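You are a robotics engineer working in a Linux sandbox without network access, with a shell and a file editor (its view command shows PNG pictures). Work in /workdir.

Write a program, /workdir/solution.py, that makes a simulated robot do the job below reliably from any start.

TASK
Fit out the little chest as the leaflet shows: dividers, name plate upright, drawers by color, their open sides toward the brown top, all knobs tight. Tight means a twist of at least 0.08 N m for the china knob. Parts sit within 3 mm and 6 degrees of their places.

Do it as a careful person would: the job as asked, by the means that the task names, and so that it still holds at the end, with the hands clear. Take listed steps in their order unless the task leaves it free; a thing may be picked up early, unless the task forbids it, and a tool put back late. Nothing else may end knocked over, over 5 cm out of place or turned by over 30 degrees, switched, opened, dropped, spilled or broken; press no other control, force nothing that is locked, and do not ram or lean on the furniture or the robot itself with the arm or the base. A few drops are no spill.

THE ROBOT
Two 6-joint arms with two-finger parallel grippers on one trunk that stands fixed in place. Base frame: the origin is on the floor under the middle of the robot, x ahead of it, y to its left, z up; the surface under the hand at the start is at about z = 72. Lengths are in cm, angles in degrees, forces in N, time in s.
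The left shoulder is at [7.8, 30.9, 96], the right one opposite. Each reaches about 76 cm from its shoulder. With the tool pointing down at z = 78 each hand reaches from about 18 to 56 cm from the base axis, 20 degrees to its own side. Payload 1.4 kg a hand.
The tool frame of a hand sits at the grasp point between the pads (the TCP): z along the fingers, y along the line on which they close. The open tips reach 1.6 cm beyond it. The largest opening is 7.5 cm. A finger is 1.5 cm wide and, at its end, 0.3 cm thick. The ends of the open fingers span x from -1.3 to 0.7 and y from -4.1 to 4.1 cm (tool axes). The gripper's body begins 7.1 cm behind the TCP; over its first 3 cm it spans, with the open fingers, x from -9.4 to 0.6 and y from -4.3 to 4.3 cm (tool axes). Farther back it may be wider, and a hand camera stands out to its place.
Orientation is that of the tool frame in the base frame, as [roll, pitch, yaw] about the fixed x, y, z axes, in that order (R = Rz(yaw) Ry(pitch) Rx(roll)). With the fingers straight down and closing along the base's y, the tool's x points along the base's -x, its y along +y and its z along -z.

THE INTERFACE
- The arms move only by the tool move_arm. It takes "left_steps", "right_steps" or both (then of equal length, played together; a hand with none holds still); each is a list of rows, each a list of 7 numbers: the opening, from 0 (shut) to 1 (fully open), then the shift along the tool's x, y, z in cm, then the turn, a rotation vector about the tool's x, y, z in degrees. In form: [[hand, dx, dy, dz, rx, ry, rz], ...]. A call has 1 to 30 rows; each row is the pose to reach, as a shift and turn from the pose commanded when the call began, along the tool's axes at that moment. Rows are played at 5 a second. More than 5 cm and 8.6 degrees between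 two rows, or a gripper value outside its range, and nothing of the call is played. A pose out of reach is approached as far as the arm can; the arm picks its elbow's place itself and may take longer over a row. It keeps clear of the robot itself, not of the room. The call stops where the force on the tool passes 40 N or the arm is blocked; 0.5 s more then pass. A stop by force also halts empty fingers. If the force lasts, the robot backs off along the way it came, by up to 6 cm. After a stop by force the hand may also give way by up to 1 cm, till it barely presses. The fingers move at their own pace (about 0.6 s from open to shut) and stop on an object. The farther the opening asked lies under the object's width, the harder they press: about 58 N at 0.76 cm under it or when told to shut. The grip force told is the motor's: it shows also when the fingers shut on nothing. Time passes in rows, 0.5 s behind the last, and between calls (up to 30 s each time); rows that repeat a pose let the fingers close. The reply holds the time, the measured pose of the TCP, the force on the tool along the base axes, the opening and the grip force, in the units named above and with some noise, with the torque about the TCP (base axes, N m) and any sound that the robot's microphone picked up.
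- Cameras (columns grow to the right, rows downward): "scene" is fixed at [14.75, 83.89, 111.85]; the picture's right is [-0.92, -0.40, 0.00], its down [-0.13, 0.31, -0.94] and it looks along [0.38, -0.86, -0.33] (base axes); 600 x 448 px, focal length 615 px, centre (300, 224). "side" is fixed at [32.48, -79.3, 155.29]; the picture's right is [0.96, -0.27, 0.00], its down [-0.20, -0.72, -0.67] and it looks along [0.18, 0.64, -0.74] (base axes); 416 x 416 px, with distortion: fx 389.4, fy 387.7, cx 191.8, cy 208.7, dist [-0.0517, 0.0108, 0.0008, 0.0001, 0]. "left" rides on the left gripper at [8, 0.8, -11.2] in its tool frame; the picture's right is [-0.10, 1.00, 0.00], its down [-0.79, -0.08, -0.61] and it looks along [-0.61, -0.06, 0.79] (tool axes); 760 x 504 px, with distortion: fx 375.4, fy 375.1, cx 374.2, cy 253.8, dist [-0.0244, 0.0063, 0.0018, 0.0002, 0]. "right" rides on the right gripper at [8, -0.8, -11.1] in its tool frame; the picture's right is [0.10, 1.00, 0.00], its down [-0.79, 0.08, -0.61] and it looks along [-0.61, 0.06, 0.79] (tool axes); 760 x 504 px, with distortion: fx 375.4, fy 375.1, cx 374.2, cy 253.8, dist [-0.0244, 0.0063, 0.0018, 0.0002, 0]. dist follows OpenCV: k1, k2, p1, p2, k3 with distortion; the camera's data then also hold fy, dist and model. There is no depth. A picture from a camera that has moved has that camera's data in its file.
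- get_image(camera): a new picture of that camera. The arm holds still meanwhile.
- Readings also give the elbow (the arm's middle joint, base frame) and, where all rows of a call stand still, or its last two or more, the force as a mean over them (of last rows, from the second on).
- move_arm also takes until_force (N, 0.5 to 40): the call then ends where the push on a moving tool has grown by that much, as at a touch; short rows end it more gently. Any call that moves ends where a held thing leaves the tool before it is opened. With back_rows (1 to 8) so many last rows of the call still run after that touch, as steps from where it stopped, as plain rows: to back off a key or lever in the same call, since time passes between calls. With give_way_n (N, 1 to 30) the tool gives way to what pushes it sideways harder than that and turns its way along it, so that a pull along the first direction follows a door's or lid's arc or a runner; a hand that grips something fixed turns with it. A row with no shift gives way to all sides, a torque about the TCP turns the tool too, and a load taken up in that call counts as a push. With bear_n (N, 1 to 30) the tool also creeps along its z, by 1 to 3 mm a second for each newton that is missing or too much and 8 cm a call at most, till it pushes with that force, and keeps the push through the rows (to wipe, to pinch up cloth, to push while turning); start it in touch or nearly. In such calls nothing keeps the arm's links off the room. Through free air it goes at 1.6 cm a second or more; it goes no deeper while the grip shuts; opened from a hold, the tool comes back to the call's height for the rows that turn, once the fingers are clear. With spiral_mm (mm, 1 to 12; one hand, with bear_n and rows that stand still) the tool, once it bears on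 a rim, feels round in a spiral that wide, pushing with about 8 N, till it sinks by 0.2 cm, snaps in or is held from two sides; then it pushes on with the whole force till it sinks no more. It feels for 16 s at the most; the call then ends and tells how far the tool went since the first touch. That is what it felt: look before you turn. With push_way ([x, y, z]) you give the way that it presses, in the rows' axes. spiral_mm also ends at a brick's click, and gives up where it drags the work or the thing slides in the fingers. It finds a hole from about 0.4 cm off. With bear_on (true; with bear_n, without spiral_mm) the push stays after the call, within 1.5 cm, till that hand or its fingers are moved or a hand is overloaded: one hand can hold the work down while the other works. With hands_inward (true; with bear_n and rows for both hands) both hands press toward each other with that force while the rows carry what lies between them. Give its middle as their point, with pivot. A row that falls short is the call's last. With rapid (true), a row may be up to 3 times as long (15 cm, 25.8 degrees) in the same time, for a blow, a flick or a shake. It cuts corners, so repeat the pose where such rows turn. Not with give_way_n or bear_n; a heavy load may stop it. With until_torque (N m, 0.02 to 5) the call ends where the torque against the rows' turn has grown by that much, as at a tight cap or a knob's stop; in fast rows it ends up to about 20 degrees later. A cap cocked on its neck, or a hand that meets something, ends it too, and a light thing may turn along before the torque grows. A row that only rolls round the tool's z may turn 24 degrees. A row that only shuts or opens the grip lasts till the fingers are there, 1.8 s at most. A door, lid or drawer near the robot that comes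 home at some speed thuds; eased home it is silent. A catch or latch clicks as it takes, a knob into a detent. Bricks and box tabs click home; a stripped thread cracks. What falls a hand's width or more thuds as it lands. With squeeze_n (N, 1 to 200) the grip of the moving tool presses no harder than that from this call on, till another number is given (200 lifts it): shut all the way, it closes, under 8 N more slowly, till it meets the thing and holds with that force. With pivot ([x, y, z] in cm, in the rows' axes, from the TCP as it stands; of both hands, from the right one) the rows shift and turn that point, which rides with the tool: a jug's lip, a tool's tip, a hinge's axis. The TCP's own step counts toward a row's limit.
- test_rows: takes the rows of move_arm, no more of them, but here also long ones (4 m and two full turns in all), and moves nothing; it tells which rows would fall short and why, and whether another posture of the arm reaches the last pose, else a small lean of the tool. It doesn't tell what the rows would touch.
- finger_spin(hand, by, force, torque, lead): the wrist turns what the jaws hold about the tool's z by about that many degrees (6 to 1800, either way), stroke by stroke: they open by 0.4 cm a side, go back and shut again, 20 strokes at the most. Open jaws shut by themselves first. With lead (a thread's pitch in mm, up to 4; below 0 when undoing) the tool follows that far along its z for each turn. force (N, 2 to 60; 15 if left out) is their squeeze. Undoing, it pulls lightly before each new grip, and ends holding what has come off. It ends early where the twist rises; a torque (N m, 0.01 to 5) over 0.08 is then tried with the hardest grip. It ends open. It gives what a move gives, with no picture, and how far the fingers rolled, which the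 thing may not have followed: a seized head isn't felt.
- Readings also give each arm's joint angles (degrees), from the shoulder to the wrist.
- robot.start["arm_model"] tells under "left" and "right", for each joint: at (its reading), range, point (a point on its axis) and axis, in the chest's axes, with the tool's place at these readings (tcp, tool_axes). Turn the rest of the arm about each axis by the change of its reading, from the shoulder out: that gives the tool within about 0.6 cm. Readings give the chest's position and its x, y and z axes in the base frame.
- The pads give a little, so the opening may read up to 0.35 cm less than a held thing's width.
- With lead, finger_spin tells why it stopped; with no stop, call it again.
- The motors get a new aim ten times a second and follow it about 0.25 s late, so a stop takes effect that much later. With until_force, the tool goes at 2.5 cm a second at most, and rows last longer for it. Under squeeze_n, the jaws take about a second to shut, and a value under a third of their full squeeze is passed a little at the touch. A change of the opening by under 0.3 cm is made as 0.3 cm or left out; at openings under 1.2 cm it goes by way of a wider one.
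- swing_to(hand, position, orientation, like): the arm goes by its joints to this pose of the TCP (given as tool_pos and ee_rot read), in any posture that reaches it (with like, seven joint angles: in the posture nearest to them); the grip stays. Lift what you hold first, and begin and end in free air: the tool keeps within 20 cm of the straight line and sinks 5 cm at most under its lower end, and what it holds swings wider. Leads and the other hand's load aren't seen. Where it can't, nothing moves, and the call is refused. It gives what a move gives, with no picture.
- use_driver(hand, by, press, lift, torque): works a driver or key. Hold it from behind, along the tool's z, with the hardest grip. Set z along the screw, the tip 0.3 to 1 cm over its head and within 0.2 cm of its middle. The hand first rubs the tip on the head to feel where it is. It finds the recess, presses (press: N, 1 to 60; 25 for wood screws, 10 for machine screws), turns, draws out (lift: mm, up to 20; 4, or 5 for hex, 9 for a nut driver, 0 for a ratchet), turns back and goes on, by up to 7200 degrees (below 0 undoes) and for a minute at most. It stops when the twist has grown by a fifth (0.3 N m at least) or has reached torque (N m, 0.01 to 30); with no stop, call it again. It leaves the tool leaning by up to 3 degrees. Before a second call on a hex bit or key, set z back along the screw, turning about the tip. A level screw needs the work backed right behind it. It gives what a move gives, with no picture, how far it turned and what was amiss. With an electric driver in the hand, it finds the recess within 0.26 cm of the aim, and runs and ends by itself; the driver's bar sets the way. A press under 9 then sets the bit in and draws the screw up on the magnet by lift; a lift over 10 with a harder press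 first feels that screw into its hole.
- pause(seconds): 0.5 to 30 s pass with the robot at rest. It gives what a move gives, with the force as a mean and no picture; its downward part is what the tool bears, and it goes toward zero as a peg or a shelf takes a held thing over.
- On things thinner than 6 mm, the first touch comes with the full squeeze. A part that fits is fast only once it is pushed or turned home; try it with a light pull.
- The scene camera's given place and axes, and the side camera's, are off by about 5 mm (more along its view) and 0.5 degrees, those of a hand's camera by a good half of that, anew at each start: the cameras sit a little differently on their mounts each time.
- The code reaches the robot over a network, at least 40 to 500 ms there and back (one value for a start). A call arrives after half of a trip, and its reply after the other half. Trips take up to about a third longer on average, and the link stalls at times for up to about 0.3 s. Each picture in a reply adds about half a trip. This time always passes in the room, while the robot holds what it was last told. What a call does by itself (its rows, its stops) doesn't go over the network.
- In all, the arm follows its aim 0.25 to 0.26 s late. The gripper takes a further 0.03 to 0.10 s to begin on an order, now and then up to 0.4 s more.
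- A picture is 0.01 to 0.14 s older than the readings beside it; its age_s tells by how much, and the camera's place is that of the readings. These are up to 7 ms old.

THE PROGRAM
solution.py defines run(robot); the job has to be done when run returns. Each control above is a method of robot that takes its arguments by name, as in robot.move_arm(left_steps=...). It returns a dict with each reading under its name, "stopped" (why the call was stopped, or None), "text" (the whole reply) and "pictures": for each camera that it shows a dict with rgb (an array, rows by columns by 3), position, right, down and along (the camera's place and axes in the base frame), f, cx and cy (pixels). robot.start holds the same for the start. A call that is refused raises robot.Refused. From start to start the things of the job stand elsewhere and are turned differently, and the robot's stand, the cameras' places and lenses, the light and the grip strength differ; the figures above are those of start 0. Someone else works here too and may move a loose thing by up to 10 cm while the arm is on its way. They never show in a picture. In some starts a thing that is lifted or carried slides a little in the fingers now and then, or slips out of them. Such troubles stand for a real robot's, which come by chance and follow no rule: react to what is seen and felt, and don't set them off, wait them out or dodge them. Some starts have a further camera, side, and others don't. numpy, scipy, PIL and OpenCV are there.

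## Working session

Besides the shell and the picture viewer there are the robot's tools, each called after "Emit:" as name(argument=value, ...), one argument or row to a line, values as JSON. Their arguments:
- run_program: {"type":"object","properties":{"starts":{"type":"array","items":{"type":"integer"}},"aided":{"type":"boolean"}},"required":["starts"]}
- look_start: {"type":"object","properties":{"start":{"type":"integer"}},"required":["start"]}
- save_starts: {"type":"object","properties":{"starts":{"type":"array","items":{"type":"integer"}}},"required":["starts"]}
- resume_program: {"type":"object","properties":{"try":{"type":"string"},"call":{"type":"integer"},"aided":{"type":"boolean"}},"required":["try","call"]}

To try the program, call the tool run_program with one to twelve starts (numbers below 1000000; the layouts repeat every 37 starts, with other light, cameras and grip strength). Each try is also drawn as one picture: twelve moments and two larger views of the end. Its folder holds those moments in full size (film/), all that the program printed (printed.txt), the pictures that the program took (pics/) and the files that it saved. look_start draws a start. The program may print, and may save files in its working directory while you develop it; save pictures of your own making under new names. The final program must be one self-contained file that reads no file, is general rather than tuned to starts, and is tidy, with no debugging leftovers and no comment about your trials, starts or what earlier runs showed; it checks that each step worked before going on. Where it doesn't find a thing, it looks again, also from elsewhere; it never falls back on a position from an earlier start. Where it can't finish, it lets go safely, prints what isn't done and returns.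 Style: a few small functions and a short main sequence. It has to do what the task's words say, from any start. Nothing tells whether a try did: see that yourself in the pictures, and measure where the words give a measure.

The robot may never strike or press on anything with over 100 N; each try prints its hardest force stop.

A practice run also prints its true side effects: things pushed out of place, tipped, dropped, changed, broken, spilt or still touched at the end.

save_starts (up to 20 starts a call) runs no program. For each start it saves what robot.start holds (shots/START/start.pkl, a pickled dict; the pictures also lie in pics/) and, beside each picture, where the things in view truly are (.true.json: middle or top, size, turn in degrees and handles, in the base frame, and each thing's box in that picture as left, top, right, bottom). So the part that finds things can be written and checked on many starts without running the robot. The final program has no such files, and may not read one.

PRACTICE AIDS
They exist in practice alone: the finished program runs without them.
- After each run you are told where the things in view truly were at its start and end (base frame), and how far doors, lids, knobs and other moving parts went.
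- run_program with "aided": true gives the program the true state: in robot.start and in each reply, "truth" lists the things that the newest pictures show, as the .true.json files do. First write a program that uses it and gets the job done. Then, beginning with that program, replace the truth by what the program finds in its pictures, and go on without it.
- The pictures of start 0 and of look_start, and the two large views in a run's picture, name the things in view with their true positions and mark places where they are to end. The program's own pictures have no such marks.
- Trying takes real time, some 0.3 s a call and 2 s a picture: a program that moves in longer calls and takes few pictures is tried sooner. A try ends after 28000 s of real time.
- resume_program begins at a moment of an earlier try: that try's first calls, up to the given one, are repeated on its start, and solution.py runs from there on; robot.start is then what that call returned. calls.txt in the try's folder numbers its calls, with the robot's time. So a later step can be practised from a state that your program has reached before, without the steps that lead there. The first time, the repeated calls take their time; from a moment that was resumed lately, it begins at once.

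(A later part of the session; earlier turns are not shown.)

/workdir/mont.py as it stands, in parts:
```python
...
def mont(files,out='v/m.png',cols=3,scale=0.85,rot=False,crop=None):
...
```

```bash
cd /workdir && ls -la . src runs && wc -l src/*.py && cat src/00_head.py src/10_geometry.py
```

```text
.:
total 649908
drwxr-xr-x  8 agent agent      4096 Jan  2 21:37 .
drwxr-xr-x 22 root  root       4096 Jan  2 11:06 ..
-rw-r--r--  1 agent agent       556 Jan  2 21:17 an1.py
-rw-r--r--  1 agent agent       542 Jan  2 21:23 an2.py
-rw-r--r--  1 agent agent       472 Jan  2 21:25 b1.py
-rw-r--r--  1 agent agent       336 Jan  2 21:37 build.py
-rw-r--r--  1 agent agent      1239 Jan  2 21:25 bundle.py
-rw-r--r--  1 agent agent      2698 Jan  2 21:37 dev_data.py
-rw-r--r--  1 agent agent 582854286 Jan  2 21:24 fr.pkl
-rw-r--r--  1 agent agent  82131306 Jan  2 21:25 fr2.pkl
-rw-r--r--  1 agent agent    347733 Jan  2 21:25 fr3.pkl
-rw-r--r--  1 agent agent      1717 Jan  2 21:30 geo_fing.py
-rw-r--r--  1 agent agent      2892 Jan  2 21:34 geo_fing2.py
-rw-r--r--  1 agent agent      2090 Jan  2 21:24 geo_frame.py
-rw-r--r--  1 agent agent       536 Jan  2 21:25 k1.py
-rw-r--r--  1 agent agent      1802 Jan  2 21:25 k2.py
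-rw-r--r--  1 agent agent      1067 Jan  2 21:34 k3.py
-rw-r--r--  1 agent agent      2940 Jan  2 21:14 kin.py
-rw-r--r--  1 agent agent     23217 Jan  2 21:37 lib.py
-rw-r--r--  1 agent agent       899 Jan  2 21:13 mont.py
drwxr-xr-x  2 agent agent      4096 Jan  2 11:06 pics
drwxr-xr-x 12 agent agent      4096 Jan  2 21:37 runs
drwxr-xr-x 39 agent agent      4096 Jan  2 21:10 shots
-rw-r--r--  1 agent agent     25916 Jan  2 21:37 solution.py
drwxr-xr-x  2 agent agent      4096 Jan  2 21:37 src
drwxr-xr-x  3 agent agent      4096 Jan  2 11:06 start0
-rw-r--r--  1 agent agent       683 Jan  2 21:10 truth.py
drwxr-xr-x  2 agent agent      4096 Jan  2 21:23 v
-rw-r--r--  1 agent agent      4231 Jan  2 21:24 vis0.py
-rw-r--r--  1 agent agent       904 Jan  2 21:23 zoom.py

runs:
total 48
drwxr-xr-x 12 agent agent 4096 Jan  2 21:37 .
drwxr-xr-x  8 agent agent 4096 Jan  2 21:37 ..
drwxr-xr-x  3 agent agent 4096 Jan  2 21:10 003_start4
drwxr-xr-x  4 agent agent 4096 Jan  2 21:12 004_start26
drwxr-xr-x  4 agent agent 4096 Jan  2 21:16 005_start11
drwxr-xr-x  4 agent agent 4096 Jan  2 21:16 005_start26
drwxr-xr-x  4 agent agent 4096 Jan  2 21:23 006_start10
drwxr-xr-x  4 agent agent 4096 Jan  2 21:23 006_start5
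drwxr-xr-x  4 agent agent 4096 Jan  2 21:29 007_start23
drwxr-xr-x  4 agent agent 4096 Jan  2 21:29 007_start25
drwxr-xr-x  4 agent agent 4096 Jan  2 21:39 008_start12
drwxr-xr-x  4 agent agent 4096 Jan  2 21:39 008_start4

src:
total 44
drwxr-xr-x 2 agent agent 4096 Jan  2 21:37 .
drwxr-xr-x 8 agent agent 4096 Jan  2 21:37 ..
-rw-r--r-- 1 agent agent  440 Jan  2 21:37 00_head.py
-rw-r--r-- 1 agent agent 4376 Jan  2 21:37 10_geometry.py
-rw-r--r-- 1 agent agent 8067 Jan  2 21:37 20_vision.py
-rw-r--r-- 1 agent agent 5948 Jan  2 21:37 30_arm.py
-rw-r--r-- 1 agent agent 1554 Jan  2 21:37 40_shapes.py
-rw-r--r-- 1 agent agent 2832 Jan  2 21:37 50_calibrate.py
   21 src/00_head.py
  123 src/10_geometry.py
  163 src/20_vision.py
  138 src/30_arm.py
   33 src/40_shapes.py
   56 src/50_calibrate.py
  534 total
"""Fits out the little color chest: dividers, name plate, drawers and knobs.

Lengths are in cm and angles in radians; a pose is a 4 x 4 matrix in the base frame.
"""
import itertools
from dataclasses import dataclass

import cv2
import numpy as np
from scipy.optimize import least_squares
from scipy.spatial.transform import Rotation

DEG = np.pi / 180
TABLE = 72.0
BOARD = 72.9


class Trouble(Exception):
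    """A step didn't work."""


# ---------------------------------------------------------------- poses

def shift(x=0.0, y=0.0, z=0.0):
    """Pure translations; the arguments may be arrays."""
    xyz = np.stack(np.broadcast_arrays(x, y, z), -1)
    poses = np.tile(np.eye(4), xyz.shape[:-1] + (1, 1))
    poses[..., :3, 3] = xyz
    return poses


def turn(axis, angle):
    """Pure turns about the x, y or z axis; the angle may be an array."""
    angle = np.asarray(angle, float)
    i, j = {"x": (1, 2), "y": (2, 0), "z": (0, 1)}[axis]
    poses = np.tile(np.eye(4), angle.shape + (1, 1))
    poses[..., i, i] = poses[..., j, j] = np.cos(angle)
    poses[..., j, i] = np.sin(angle)
    poses[..., i, j] = -np.sin(angle)
    return poses


def from_twist(twist):
    """Poses from a shift and a rotation vector."""
    twist = np.asarray(twist, float)
    poses = shift(*twist[..., :3].T)
    poses[..., :3, :3] = Rotation.from_rotvec(twist[..., 3:]).as_matrix()
    return poses


def to_twist(poses):
    return np.concatenate([poses[..., :3, 3], Rotation.from_matrix(poses[..., :3, :3]).as_rotvec()], -1)


def invert(poses):
    return np.linalg.inv(poses)


def carry(poses, points):
    """Points given in the poses' axes, in the parent's axes."""
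    return points @ np.swapaxes(poses[..., :3, :3], -1, -2) + poses[..., None, :3, 3]


def norm(vectors):
    return np.linalg.norm(vectors, axis=-1)


def unit(vectors):
    return vectors / (norm(vectors)[..., None] + 1e-12)


def yaw_of(pose):
    return np.arctan2(pose[..., 1, 0], pose[..., 0, 0])


def lean_of(pose):
    return np.arccos(np.clip(pose[..., 2, 2], -1, 1))


def standing(x, y, z, yaw):
    return shift(x, y, z) @ turn("z", yaw)


def pointing_down(x, y, z, yaw=0.0, pitch=0.0):
    """A tool pose; with a positive pitch the fingers point ahead."""
    return standing(x, y, z, yaw) @ turn("y", np.pi - np.asarray(pitch))


def blend(start, end, parts):
    """Poses that lie the given parts of the way from start to end."""
    return start @ from_twist(np.outer(parts, to_twist(invert(start) @ end)))


def grid(*axes):
    """All combinations of the values, as one flat array for each axis."""
    return [values.ravel() for values in np.meshgrid(*axes, indexing="ij")]


# ---------------------------------------------------------------- the arm's build

SHOULDER = 2.0
LINKS = np.array([26.38, 25.24, 7.37])
WRIST_TO_TCP = shift(4.4, 0, 16.64)
JOINT_LOW = np.array([-140, -80, 10, -74, -88, -118]) * DEG
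JOINT_HIGH = np.array([140, 110, 160, 101, 88, 118]) * DEG
JOINT_FRICTION = np.array([0.3, 1.2, 0.8, 0.5, 0.6, 0.5]) * DEG


def forward(joints, side):
    """Tool poses for joint angles: base, shoulder, elbow, wrist pitch, wrist yaw and roll."""
    slopes = np.cumsum(joints[..., 1:4], -1)
    wrist = shift(SHOULDER + np.sin(slopes) @ LINKS, 0, np.cos(slopes) @ LINKS)
    hand = turn("y", slopes[..., 2]) @ turn("x", joints[..., 4]) @ turn("z", joints[..., 5])
    return standing(6, 30 * side, 96, joints[..., 0]) @ wrist @ hand @ WRIST_TO_TCP


def backward(poses, side):
    """Joint angles for tool poses. Out of reach, the elbow's angle is negative."""
    wrist = shift(-6, -30 * side, -96) @ poses @ invert(WRIST_TO_TCP)
    base = np.arctan2(wrist[..., 1, 3], wrist[..., 0, 3])
    wrist = turn("z", -base) @ wrist
    slope = np.pi - np.arctan2(wrist[..., 0, 2], -wrist[..., 2, 2])
    out = wrist[..., 0, 3] - SHOULDER - LINKS[2] * np.sin(slope)
    up = wrist[..., 2, 3] - LINKS[2] * np.cos(slope)
    bend = (out ** 2 + up ** 2 - LINKS[0] ** 2 - LINKS[1] ** 2) / (2 * LINKS[0] * LINKS[1])
    elbow = np.where(bend > 1, 1 - bend, np.arccos(np.clip(bend, -1, 1)))
    shoulder = np.arctan2(out, up) - np.arctan2(LINKS[1] * np.sin(elbow), LINKS[0] + LINKS[1] * np.cos(elbow))
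    side_turn = -np.arcsin(np.clip(wrist[..., 1, 2], -1, 1))
    roll = np.arctan2(wrist[..., 1, 0], wrist[..., 1, 1])
    return np.stack([base, shoulder, elbow, slope - shoulder - elbow, side_turn, roll], -1)


def joint_room(joints):
    """How far the nearest joint is from its end."""
    return np.minimum(joints - JOINT_LOW, JOINT_HIGH - joints).min(-1)


def joint_levers(joints):
    """The lever of the hand's weight at the shoulder, the elbow and the wrist."""
    slopes = np.cumsum(joints[..., 1:4], -1)
    reaches = np.sin(slopes) * (LINKS + [0, 0, 3])
    return np.cumsum(reaches[..., ::-1], -1)[..., ::-1]
```

```bash
cd /workdir && cat src/20_vision.py src/30_arm.py
```

```text
# ---------------------------------------------------------------- pictures and edge fitting

NO_BOXES = np.zeros((0, 2, 3))
FINGER_OUTSIDE = np.array([[0.61, 0.295, 1.45], [0.61, 0.75, -1.1], [0.61, 1.21, -2.2], [0.61, 2.134, -4.4]])
FINGER_INSIDE = np.array([[0.3, 0.01, 1.65], [-0.514, 0.01, 1.6], [-1.144, 0.0, 0.9], [-1.929, 0.01, 0.0],
                          [-3.113, 0.095, -1.3], [-4.366, 0.178, -2.7]])
FINGER_TIP = np.array([[0.61, 0.05, 1.56], [0.61, 0.16, 1.56]])


def on_finger(points, side, gap):
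    return (np.asarray(points) + [0, gap / 2, 0]) * [1, side, 1]


class Shape:
    """Points along a thing's edges, and boxes that fill it, in its own axes."""

    def __init__(self, lines, boxes=NO_BOXES, step=0.25):
        points, tangents = [], []
        for line in lines:
            for a, b in itertools.pairwise(np.array(line, float)):
                count = max(1, round(norm(b - a) / step))
                points.append(a + np.outer((np.arange(count) + 0.5) / count, b - a))
                tangents.append(np.tile(unit(b - a), (count, 1)))
        self.points, self.tangents = np.vstack(points), np.vstack(tangents)
        self.boxes = np.sort(np.array(boxes, float), axis=1)

    def edges(self, eye):
        """The edge points that the thing itself doesn't hide from the eye, and their directions."""
        seen = ~behind(self.points, eye, self.boxes)
        return self.points[seen], self.tangents[seen]


def behind(points, eye, boxes):
    """Which points one of the boxes hides from the eye."""
    rays = unit(eye - points)[:, None] + 1e-9
    first = (boxes[:, 0] + 0.01 - points[:, None]) / rays
    second = (boxes[:, 1] - 0.01 - points[:, None]) / rays
    enter, leave = np.minimum(first, second).max(-1), np.maximum(first, second).min(-1)
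    return (leave > np.maximum(enter, 0)).any(-1)


def finger_shape(gap):
    lines = [on_finger(line, side, gap) for side in (-1, 1) for line in (FINGER_OUTSIDE, FINGER_INSIDE, FINGER_TIP)]
    return Shape(lines, step=0.15)


class View:
    """A picture without distortion, the camera's pose, and the mask of what the gripper leaves free."""

    def __init__(self, picture, camera):
        self.focal = np.array([picture["f"], picture.get("fy", picture["f"])])
        self.centre = np.array([picture["cx"], picture["cy"]])
        lens = np.c_[np.r_[np.diag(self.focal), [[0, 0]]], [*self.centre, 1]]
        bend = np.array(picture.get("dist", np.zeros(5)), float)
        straight = cv2.undistort(np.ascontiguousarray(picture["rgb"]), lens, bend)
        self.rgb = cv2.GaussianBlur(straight.astype(np.float32), (0, 0), 0.6)
        self.free = cv2.erode((straight.max(2) > 0).astype(np.uint8), np.ones((7, 7)), borderValue=0)
        self.camera = camera

    def mask_gripper(self, tool, gap):
        root = [[0.61, 2.7, -5.3], [0.61, 2.8, -7.5], [0.61, 0, -7.5], [-8.6, 0.3, -7.5]]
        finger = np.vstack([FINGER_TIP, FINGER_OUTSIDE, root, FINGER_INSIDE[::-1]])
        body = [[0.8, -7, -6.1], [0.8, 7, -6.1], [2, 7, -10.5], [2, -7, -10.5]]
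        hidden = np.zeros_like(self.free)
        for outline in (on_finger(finger, -1, gap), on_finger(finger, 1, gap), np.array(body)):
            cv2.fillPoly(hidden, [self.project(carry(tool, outline)).round().astype(np.int32)], 1)
        self.free[cv2.dilate(hidden, np.ones((7, 7))) > 0] = 0

    @property
    def eye(self):
        return self.camera[:3, 3]

    def project(self, points):
        local = (points - self.eye) @ self.camera[:3, :3]
        return local[..., :2] / np.maximum(local[..., 2:], 0.5) * self.focal + self.centre

    def on_level(self, pixels, height):
        """The points at a height that the pixels show."""
        flat = (pixels - self.centre) / self.focal
        rays = np.concatenate([flat, np.ones_like(flat[..., :1])], -1) @ self.camera[:3, :3].T
        return self.eye + rays * (height - self.eye[2]) / np.minimum(rays[..., 2:], -1e-3)

    def sample(self, image, pixels):
        """The image's values at an array of pixels; zero outside the picture."""
        rows = np.asarray(pixels, np.float32).reshape(-1, 2)
        padded = np.resize(rows, (len(rows) // 1024 + 1, 1024, 2))
        values = cv2.remap(image, padded, None, cv2.INTER_LINEAR)
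        return values.reshape(-1, *image.shape[2:])[:len(rows)].reshape(pixels.shape[:-1] + image.shape[2:])

    def shows(self, points, covers=()):
        """Which points lie in the free part of the picture and not behind a cover, a (pose, boxes) pair."""
        seen = self.sample(self.free, self.project(points)) > 0
        for pose, boxes in covers:
            local = carry(invert(pose), np.vstack([points, self.eye]))
            seen &= ~behind(local[:-1], local[-1], boxes)
        return seen

    def find_edges(self, points, tangents, reach):
        """Across each point: the normal, the pixel of the likeliest edge within reach, and its weight."""
        pixels = self.project(points)
        along = unit(self.project(points + 0.01 * tangents) - pixels)
        normals = along[:, ::-1] * [-1, 1]
        offsets = np.arange(-reach - 1, reach + 1.1, 0.5)
        across = pixels[:, None] + normals[:, None] * offsets[:, None]
        profile = sum(self.sample(self.rgb, across + step * along[:, None]) for step in (-1, 0, 1)) / 3
        slope = norm(profile[:, 2:] - profile[:, :-2])
        before, here, after = slope[:, :-2], slope[:, 1:-1], slope[:, 2:]
        peaks = (here > before) & (here >= after) & (here > 3) & (self.sample(self.free, across[:, 2:-2]) > 0)
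        places = offsets[2:-2] + 0.25 * peaks * (before - after) / np.where(peaks, before - 2 * here + after, -1)
        merit = peaks * np.minimum(here, 25) * np.exp(-0.5 * (places / (0.6 * reach)) ** 2)
        best = np.arange(len(points)), merit.argmax(1)
        return normals, pixels + normals * places[best][:, None], peaks[best] * np.minimum(here[best] / 14, 1)


@dataclass
class Fit:
    pose: np.ndarray
    quality: float
    count: int

    @property
    def evidence(self):
        return (self.quality - 0.4) * self.count


def match_edges(shape, pose, view, reach, covers):
    points, tangents = shape.edges(carry(invert(pose), view.eye[None])[0])
    seen = view.shows(carry(pose, points), covers)
    return (view, points[seen], *view.find_edges(carry(pose, points[seen]), tangents[seen] @ pose[:3, :3].T, reach))


def edge_errors(pose, view, points, normals, targets):
    """How far the edges lie from the projected points, and how that changes with a twist of the pose."""
    to_camera = invert(view.camera) @ pose
    local = carry(to_camera, points)
    pull = normals * view.focal / local[:, 2:]
    pull = np.c_[pull, -(pull * local[:, :2]).sum(1) / local[:, 2]] @ to_camera[:3, :3]
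    return ((targets - view.project(carry(pose, points))) * normals).sum(1), np.c_[pull, np.cross(points, pull)]


def fit_shape(shape, pose, views, spread, reaches=(8, 5, 3, 2), covers=(), anchor=None):
    """Moves a shape onto the edges in the views. The spread tells, in the shape's axes, how far
    it may lie from the anchor, which is the first pose unless one is given."""
    anchor = pose if anchor is None else anchor
    stiffness = np.diag(1 / np.square(spread))
    for reach in reaches:
        matches = [match_edges(shape, pose, view, reach, covers) for view in views]
        weights = np.concatenate([match[4] for match in matches])
        if len(weights) < 8:
            return Fit(pose, 0.0, 0)
        for _ in range(3):
            errors, slopes = map(np.concatenate, zip(*(edge_errors(pose, *match[:4]) for match in matches)))
            weighted = slopes.T * weights / (1 + (4 * errors / reach) ** 2)
            back = stiffness @ to_twist(invert(pose) @ anchor)
            pose = pose @ from_twist(np.linalg.solve(weighted @ slopes + stiffness, weighted @ errors + back))
    return Fit(pose, float(np.mean(weights * (abs(errors) < 1))), len(weights))


def loose(cm, degrees):
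    """A spread that is the same along all axes."""
    return np.array([cm] * 3 + [degrees * DEG] * 3)


# ---------------------------------------------------------------- an arm

FULL_GAP = 7.5
SAG = np.array([0.025, 0.05, 0.075]) * DEG
WOBBLE = np.outer([(-1) ** (row // 2) * (2.2 - 0.22 * (row // 2)) for row in range(18)],
                  JOINT_FRICTION * [1, 1, -1, 1, 1, 1])


def true_joints(joints, errors):
    """The joints' true angles, given their readings and the arm's errors."""
    bent = joints + errors[:6]
    bent[..., 1:4] += joint_levers(joints) * (SAG + errors[6:9])
    return bent


def true_pose(joints, side, errors):
    return shift(*errors[9:12]) @ forward(true_joints(joints, errors), side)


def read_pose(reply, name):
    pose = shift(*reply[name + "_tool_pos"])
    pose[:3, :3] = Rotation.from_euler("xyz", reply[name + "_ee_rot"], degrees=True).as_matrix()
    return pose


def read_camera(picture):
    pose = shift(*picture["position"])
    pose[:3, :3] = Rotation.from_matrix(np.c_[picture["right"], picture["down"], picture["along"]]).as_matrix()
    return pose


class Arm:
    """One arm with its camera. All poses are true ones: the readings are corrected by `errors`, which
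    holds the joints' offsets, their sag and the shift of the arm's base."""

    def __init__(self, robot, name):
        self.robot, self.name = robot, name
        self.side = 1 if name == "left" else -1
        self.errors = np.zeros(12)
        self.opening = 1.0
        self.take_reply(robot.start)
        self.aim = self.joints
        self.read_mount = invert(read_pose(robot.start, name)) @ read_camera(robot.start["pictures"][name])
        self.mount = self.read_mount

    def take_reply(self, reply):
        self.reply = reply
        self.joints = backward(read_pose(reply, self.name), self.side)
        self.gap = reply[self.name + "_finger_gap"]

    @property
    def tool(self):
        return true_pose(self.joints, self.side, self.errors)

    def solve(self, poses):
        """The readings at which the tool truly has these poses."""
        wanted = backward(shift(*-self.errors[9:12]) @ poses, self.side)
        joints = wanted - self.errors[:6]
        return joints + wanted - true_joints(joints, self.errors)

    def room(self, poses):
        return joint_room(self.solve(poses))

    def rows(self, path):
        steps = to_twist(invert(forward(self.aim, self.side)) @ forward(path, self.side))
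        return np.c_[np.full(len(path), self.opening), steps[:, :3], steps[:, 3:] / DEG].tolist()

    def play(self, path, **options):
        """Plays joint angles, one row each, and tells why it was stopped, if it was."""
        for part in np.array_split(path, len(path) // 22 + 1):
            self.take_reply(self.robot.move_arm(**{self.name + "_steps": self.rows(part)}, **options))
            lost = norm(forward(part[-1], self.side)[:3, 3] - forward(self.joints, self.side)[:3, 3]) > 4
            self.aim = self.joints if self.reply["stopped"] or lost else part[-1]
            if self.reply["stopped"] or lost:
                return self.reply["stopped"] or "fell short"
        return None

    def spaced(self, path, step):
        """Rows from the aim through the path, at most a step in cm and 7 degrees apart."""
        path = np.vstack([self.aim, path])
        poses = forward(path, self.side)
        moves = to_twist(invert(poses[:-1]) @ poses[1:])
        way = np.r_[0, np.cumsum(np.maximum(norm(moves[:, :3]) / step, norm(moves[:, 3:]) / (7 * DEG)) + 1e-6)]
        marks = np.linspace(0, way[-1], int(way[-1]) + 2)[1:]
        return np.stack([np.interp(marks, way, column) for column in path.T], -1)

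    def line(self, pose, step=2.0, wobble=0.0, **options):
        """Moves straight to a pose. A dying wobble at the end shakes the joints free of their friction."""
        path = self.solve(blend(true_pose(self.aim, self.side, self.errors), pose, np.linspace(0, 1, 13)[1:]))
        return self.follow(path, step, wobble, **options)

    def follow(self, path, step, wobble, **options):
        rows = self.spaced(path, step)
        if wobble:
            rows = np.vstack([rows, path[-1] + wobble * WOBBLE, path[-1]])
        stopped = self.play(rows, **options)
        if wobble and not stopped:
            self.aim = (self.aim + self.joints) / 2
        return stopped

    def swing(self, pose, wobble=0.0):
        """Goes by the joints to a pose, no lower on the way than at the lower end."""
        path = self.aim + np.outer(np.linspace(0, 1, 21), self.solve(pose) - self.aim)
        poses = forward(path, self.side)
        sunk = np.maximum(poses[[0, -1], 2, 3].min() - poses[:, 2, 3], 0)
        raised = backward(shift(z=sunk) @ poses, self.side)
        path = np.where((joint_room(raised) > 0)[:, None], raised, path)
        return self.follow(path[1:], 4.0, wobble)

    def set_gap(self, gap, rows=3, **options):
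        self.opening = min(gap / FULL_GAP, 1.0)
        return self.play(np.tile(self.aim, (rows, 1)), **options)

    def look(self, masked=True):
        picture = self.robot.get_image(camera=self.name)["pictures"][self.name]
        self.joints = backward(read_camera(picture) @ invert(self.read_mount), self.side)
        view = View(picture, self.tool @ self.mount)
        if masked:
            view.mask_gripper(self.tool, self.gap)
        return view


def fit_mount(arm, views, gaps):
    """Finds where the camera truly sits, from the fingers' outlines in views at several gaps."""
    best = None
    for x, y in zip(*grid([-0.3, 0, 0.3], [-0.3, 0, 0.3])):
        tool = shift(x, y)
        for view, gap in zip(views * 2, gaps * 2):
            view.camera = arm.read_mount
            reaches = (8, 5, 3, 2) if view is views[0] else (2,)
            fit = fit_shape(finger_shape(gap), tool, [view], [0.3, 0.3, 0.4, *[0.25 * DEG] * 3], reaches,
                            anchor=np.eye(4))
            tool = fit.pose
        if best is None or fit.quality > best.quality:
            best = fit
    return best
```

```bash
cd /workdir && cat src/40_shapes.py src/50_calibrate.py build.py dev_data.py truth.py mont.py zoom.py
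```

```text
# ---------------------------------------------------------------- the things' shapes

RIM = 5.2
FLOOR = 0.8
CELL_X, CELL_Y = 5.9, 5.1


def rectangle(x0, x1, y0, y1, z):
    return [(x0, y0, z), (x1, y0, z), (x1, y1, z), (x0, y1, z), (x0, y0, z)]


def chest_shape():
    """The chest lies on its back; the origin is under the middle of its cavity, y points to the brown top."""
    lines = [rectangle(-9.8, 9.8, -6.05, 8.25, RIM), rectangle(-10.4, 10.4, 8.3, 9.15, 5.8)]
    boxes = [[(-9.8, -6.05, 0), (9.8, 8.25, FLOOR)], [(-10.4, 8.3, 0), (10.4, 9.15, 5.8)],
             [(-9.8, -6.05, 0), (9.8, -5.15, RIM)], [(-9.8, 5.15, 0), (9.8, 8.25, RIM)]]
    for side in (-1, 1):
        boxes.append([(side * 8.9, -6.05, 0), (side * 9.8, 8.25, RIM)])
        lines += [[(side * 9.8, -6.05, 0), (side * 9.8, -6.05, RIM)], [(side * 10.4, 9.15, 0), (side * 10.4, 9.15, 5.8)]]
        for a, b in ((-4.85, -0.31), (0.31, 4.85)):
            boxes.append([(side * 8.6, a, 0), (side * 9.8, b, RIM)])
            lines += [[(side * 8.6, a, z), (side * 8.6, b, z)] for z in (FLOOR, RIM)]
        for a, b in ((-8.6, -3.26), (-2.64, 2.64), (3.26, 8.6)):
            boxes.append([(a, side * 4.85, 0), (b, side * 5.85, RIM)])
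            lines += [[(a, side * 4.85, z), (b, side * 4.85, z)] for z in (FLOOR, RIM)]
        grooves = [(side * 8.6, y) for y in (-0.31, 0.31)] + [(x, side * 4.85) for x in (-3.26, -2.64, 2.64, 3.26)]
        lines += [[(x, y, FLOOR), (x, y, RIM)] for x, y in grooves]
    return Shape(lines, boxes, step=0.3)


CHEST = chest_shape()


# ---------------------------------------------------------------- calibration

ERROR_SPREAD = np.r_[[3 * DEG] * 6, [0.03 * DEG] * 3, [1.0] * 3]
SURVEY = [(26, 42, 101, 0, 0), (46, 36, 98, 0, 15), (44, 10, 98, -25, 15), (26, 14, 101, -20, 0)]


def rest_pose(arm):
    return pointing_down(22, 48 * arm.side, 98)


def survey_poses(arm):
    return [pointing_down(x, y * arm.side, z, yaw * arm.side * DEG, pitch * DEG) for x, y, z, yaw, pitch in SURVEY]


def viewing_poses(arm, target, distance, yaws, pitches, tilts=(0,)):
    """Tool poses from which the camera sees the target clear of the fingers."""
    yaw, pitch, tilt = grid(yaws, pitches, tilts)
    sight = arm.mount[:3, 3] + distance * np.array([-np.sin(22 * DEG), 0, np.cos(22 * DEG)])
    return pointing_down(*target, yaw, pitch) @ turn("x", tilt) @ shift(*-sight)


def calibration_poses(arm, chest, count):
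    """Views of the chest whose joint angles differ as much as they can, ordered by the wrist's roll."""
    middle = carry(chest, np.array([[0, 1.2, RIM]]))[0]
    poses = np.vstack([viewing_poses(arm, middle, distance, np.arange(-180, 180, 15) * DEG,
                                     np.array([-15, 0, 15]) * DEG, np.array([-15, 0, 15]) * DEG)
                       for distance in (24, 32)])
    usable = (arm.room(poses) > 6 * DEG) & (poses[:, 2, 3] > 86) & (poses[:, 0, 3] > 24)
    poses = poses[usable & (poses[:, 0, 3] < middle[0] + 3) & (poses[:, 1, 3] * arm.side > -18)]
    joints = arm.solve(poses) * [2, 2, 1, 2, 2, 1]
    chosen = [int(joints[:, 5].argmin())]
    while len(chosen) < count:
        chosen.append(int(norm(joints[:, None] - joints[chosen]).min(1).argmax()))
    return poses[sorted(chosen, key=lambda index: joints[index, 5])]


def fit_errors(arms, sightings, chest):
    """Fits the arms' errors and the chest's place to sightings: (arm, joints, chest in the tool's axes).
    Gives the chest's pose and each sighting's misfit."""
    def misfits(values):
        errors = dict(zip(arms, values[3:].reshape(-1, 12)))
        seen = np.array([true_pose(joints, arm.side, errors[arm]) @ local for arm, joints, local in sightings])
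        return to_twist(invert(standing(*values[:2], TABLE, values[2])) @ seen) * [1, 1, 1, 15, 15, 15]

    def residuals(values):
        sizes = misfits(values) / 0.1
        sizes /= (1 + (sizes ** 2).sum(1, keepdims=True) / 25) ** 0.25
        return np.r_[sizes.ravel(), values[3:] / np.tile(ERROR_SPREAD, len(arms))]

    first = np.r_[chest[:2, 3], yaw_of(chest), np.concatenate([arm.errors for arm in arms])]
    values = least_squares(residuals, first, x_scale=np.r_[1, 1, 0.05, np.tile(ERROR_SPREAD, len(arms))]).x
    for arm, errors in zip(arms, values[3:].reshape(-1, 12)):
        arm.errors = errors
    return standing(*values[:2], TABLE, values[2]), norm(misfits(values))


import glob,sys,os
def lib(): return ''.join(open(f).read() for f in sorted(glob.glob('/workdir/src/*.py')))
src=lib()
open('/workdir/lib.py','w').write(src)
extra=''.join(open(f).read()+'\n' for f in sys.argv[1:])
if extra or 'def run(' in src: open('/workdir/solution.py','w').write(src.rstrip()+'\n'+('\n\n'+extra if extra else ''))
import pickle,time
np.set_printoptions(precision=2,suppress=True,linewidth=200)
def truth_chest(robot):
    t=[t for t in robot.start['truth'] if 'frame' in t['name']][0]
    return standing(*t['centre'][:2],72,t['yaw']*DEG)@shift(y=-.75)
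def multi(view,pose):
    best=None
    for x,y in zip(*grid([-2,0,2],[-2,0,2])):
        f=fit_shape(CHEST,pose@shift(x,y),[view],loose(3,6),(20,14,10,7,5,3,2))
        if best is None or f.evidence>best.evidence: best=f
        if best.quality>.85: break
    return best
class Rec:
    def __init__(s,robot): s.r=robot; s.start=robot.start; s.Refused=robot.Refused; s.last=None
    def __getattr__(s,n):
        def f(**k):
            s.last=getattr(s.r,n)(**k); return s.last
        return f
def run(robot):
    robot=Rec(robot); log=[]
    arms=[Arm(robot,'right'),Arm(robot,'left')]; chest=truth_chest(robot); sight=[]
    def look(a,tag):
        v=a.look(); log.append(dict(tag=tag,h=a.name,joints=a.joints,aim=a.aim,gap=a.gap,pic=robot.last['pictures'][a.name])); return v
    for a in arms: a.swing(rest_pose(a))
    for a in arms:
        a.swing(pointing_down(40,18*a.side,90))
        vs=[];gs=[]
        for g in (7.5,3):
            a.set_gap(g); vs.append(a.look(False)); gs.append(a.gap)
        f=fit_mount(a,vs,gs); a.mount=invert(f.pose)@a.read_mount; print(a.name,f.quality,to_twist(f.pose))
        a.opening=0
        for p in survey_poses(a): print(a.swing(p),end=' '); look(a,'survey')
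        guess=chest
        for p in calibration_poses(a,chest,7):
            print(a.swing(p),end=' '); v=look(a,'cal'); f=multi(v,guess)
            if f.quality>.7: sight.append((a,a.joints,invert(a.tool)@f.pose)); log[-1]['local']=sight[-1][2]; guess=f.pose
            print(round(f.quality,2),end=' ')
        a.swing(rest_pose(a))
    chest2,mis=fit_errors(arms,sight,chest); print('\n',mis,to_twist(invert(chest)@chest2))
    for a in arms: print(a.errors[:9]/DEG,a.errors[9:])
    rng=np.random.default_rng(0)
    for a in arms:
        a.opening=1
        things=[t for t in robot.start['truth'] if 'frame' not in t['name'] and ('drawer' in t['name'])==(a.side>0)]
        for t in things:
            P=viewing_poses(a,t['centre'],rng.uniform(18,24),np.arange(-180,180,20)*DEG,np.array([0,15,30])*DEG)
            P=P[(a.room(P)>5*DEG)&(P[:,2,3]>83.5)&(P[:,0,3]>24)]
            if len(P): print(a.swing(P[rng.integers(len(P))]),end=' '); look(a,'close '+t['name'])
        a.swing(rest_pose(a))
    for e in log: e['pic']=dict(e['pic'],rgb=cv2.imencode('.png',e['pic']['rgb'])[1])
    pickle.dump(dict(log=log,truth=robot.start['truth'],chest=chest2,arms={a.name:(a.errors,a.mount,a.read_mount) for a in arms}),open('data.pkl','wb'))
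import json,glob,pickle
def truth(i):
    out=[]
    for f in glob.glob(f'shots/{i}/pics/*.true.json'):
        for t in json.load(open(f))['things']:
            if not any(o['name']==t['name'] and o['centre']==t['centre'] for o in out): out.append(t)
    return sorted(out,key=lambda t:t['name'])
if __name__=='__main__':
  for i in range(37):
    s=pickle.load(open(f'shots/{i}/start.pkl','rb'))
    T=truth(i)
    f=[t for t in T if 'frame' in t['name']][0]
    ld=[t for t in T if 'long' in t['name']]
    odd=[(t['name'][:9],t['tilt']) for t in T if t['tilt']>2]
    print(i,len(T),'side' in s['pictures'],f['centre'],f['yaw'],'L',[(t['centre'][:2],t['yaw']) for t in ld],odd)
import sys,cv2,numpy as np
def mont(files,out='v/m.png',cols=3,scale=0.85,rot=False,crop=None):
    ims=[]
    for f in files:
        im=cv2.imread(f) if isinstance(f,str) else f
        if crop: im=im[crop[1]:crop[3],crop[0]:crop[2]]
        if rot: im=im[::-1,::-1]
        im=cv2.resize(im,None,fx=scale,fy=scale,interpolation=cv2.INTER_CUBIC if scale>1 else cv2.INTER_AREA)
        if isinstance(f,str): cv2.putText(im,f.split('/')[-1][:-4],(4,16),0,0.55,(0,255,255),1,cv2.LINE_AA)
        ims.append(im)
    h=max(i.shape[0] for i in ims); w=max(i.shape[1] for i in ims)
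    cols=min(cols,len(ims)); rows=-(-len(ims)//cols)
    M=np.zeros((rows*h,cols*w,3),np.uint8)
    for k,i in enumerate(ims): M[k//cols*h:k//cols*h+i.shape[0],k%cols*w:k%cols*w+i.shape[1]]=i
    cv2.imwrite('/workdir/'+out,M)
if __name__=='__main__':
    mont(sys.argv[3:],cols=int(sys.argv[1]),scale=float(sys.argv[2]))
import sys,cv2,numpy as np
def zoom(f,box,s=4,out='v/z.png',grid=20,gamma=1):
    im=cv2.imread(f) if isinstance(f,str) else f
    x0,y0,x1,y1=box
    im=cv2.resize(im[y0:y1,x0:x1],None,fx=s,fy=s,interpolation=cv2.INTER_CUBIC)
    if gamma!=1: im=(255*(im/255.)**gamma).astype(np.uint8)
    if grid:
      for x in range(-(-x0//grid)*grid,x1,grid):
        X=int((x-x0+.5)*s); cv2.line(im,(X,0),(X,8),(0,255,255)); cv2.putText(im,str(x),(X-12,20),0,.4,(0,255,255))
        for y in range(-(-y0//grid)*grid,y1,grid): cv2.circle(im,(X,int((y-y0+.5)*s)),1,(255,0,0),-1)
      for y in range(-(-y0//grid)*grid,y1,grid):
        Y=int((y-y0+.5)*s); cv2.line(im,(0,Y),(8,Y),(0,255,255)); cv2.putText(im,str(y),(10,Y+4),0,.4,(0,255,255))
    if out: cv2.imwrite('/workdir/'+out,im)
    return im
if __name__=='__main__':
    zoom(sys.argv[1],[int(v) for v in sys.argv[2:6]],float(sys.argv[6]),*(sys.argv[7:8]))
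```

```bash
cd /workdir && rm -f fr.pkl fr2.pkl && ls runs/008_start4 runs/008_start4/pics | head -80 && cat runs/008_start4/printed.txt && df -h /workdir | tail -1
```

```text
runs/008_start4:
calls.txt
data.pkl
film
film.png
pics
printed.txt
solution.py

runs/008_start4/pics:
000_left.json
000_left.png
000_right.json
000_right.png
000_scene.json
000_scene.png
000_side.json
000_side.png
006_right.json
006_right.png
008_right.json
008_right.png
010_right.json
010_right.png
013_right.json
013_right.png
015_right.json
015_right.png
018_right.json
018_right.png
022_right.json
022_right.png
024_right.json
024_right.png
026_right.json
026_right.png
029_right.json
029_right.png
031_right.json
031_right.png
033_right.json
033_right.png
036_right.json
036_right.png
041_left.json
041_left.png
043_left.json
043_left.png
046_left.json
046_left.png
048_left.json
048_left.png
050_left.json
050_left.png
053_left.json
053_left.png
055_left.json
055_left.png
058_left.json
058_left.png
060_left.json
060_left.png
062_left.json
062_left.png
065_left.json
065_left.png
067_left.json
067_left.png
070_left.json
070_left.png
075_right.json
075_right.png
078_right.json
078_right.png
080_right.json
080_right.png
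083_right.json
083_right.png
085_right.json
085_right.png
right 1.0 [ 0.24 -0.02 -0.12  0.   -0.   -0.  ]
None None None None None 0.54 None 0.57 None 0.62 None 0.79 None 0.93 None 0.96 None 0.87 left 1.0 [-0.34  0.15  0.14 -0.    0.    0.  ]
None None None None None 0.92 None 0.87 None 0.9 None 0.91 None 0.94 None 0.88 None 0.92 
 [0.21 0.14 0.12 0.1  0.27 0.07 0.11 0.11 0.13 0.08 0.2 ] [-0.17  0.27  0.    0.    0.    0.01]
[-0.06 -1.52  0.1   0.52  1.25 -3.66 -0.01  0.    0.  ] [-0.14  0.53 -0.23]
[ 1.34 -0.63  0.38 -0.02  1.6   0.97 -0.01 -0.02  0.  ] [ 0.14 -0.53  0.49]
None None None None None None None None None /dev/vda        252G  2.0G   80G   3% /
```

View /workdir/start0/pics/000_side.png

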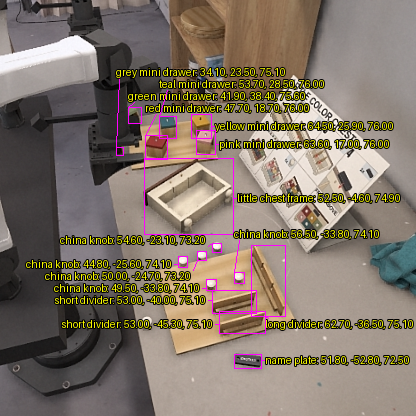

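View /workdir/start0/pics/000_scene.png

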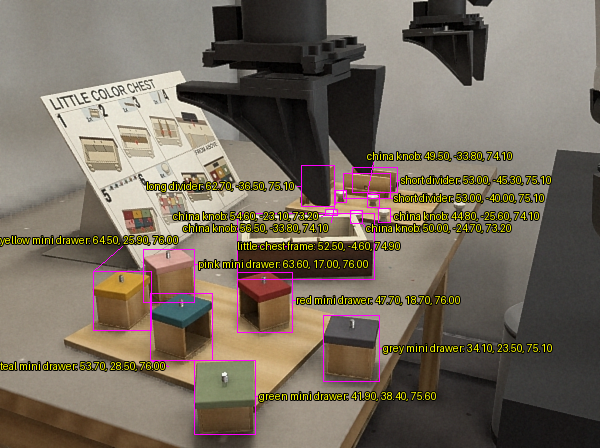

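```bash
cd /workdir && P=runs/008_start4/pics; python3 -c "
from mont import mont
P='runs/008_start4/pics/'
mont([P+f+'.png' for f in '010_right 013_right 015_right 018_right 046_left 048_left 050_left 053_left'.split()],cols=2,scale=1,rot=True)
mont([P+f+'.png' for f in '022_right 024_right 026_right 029_right 075_right 078_right 080_right 083_right 085_right'.split()],out='v/m2.png',cols=3,scale=.85,rot=True)
"
```

```text
(no output)
```

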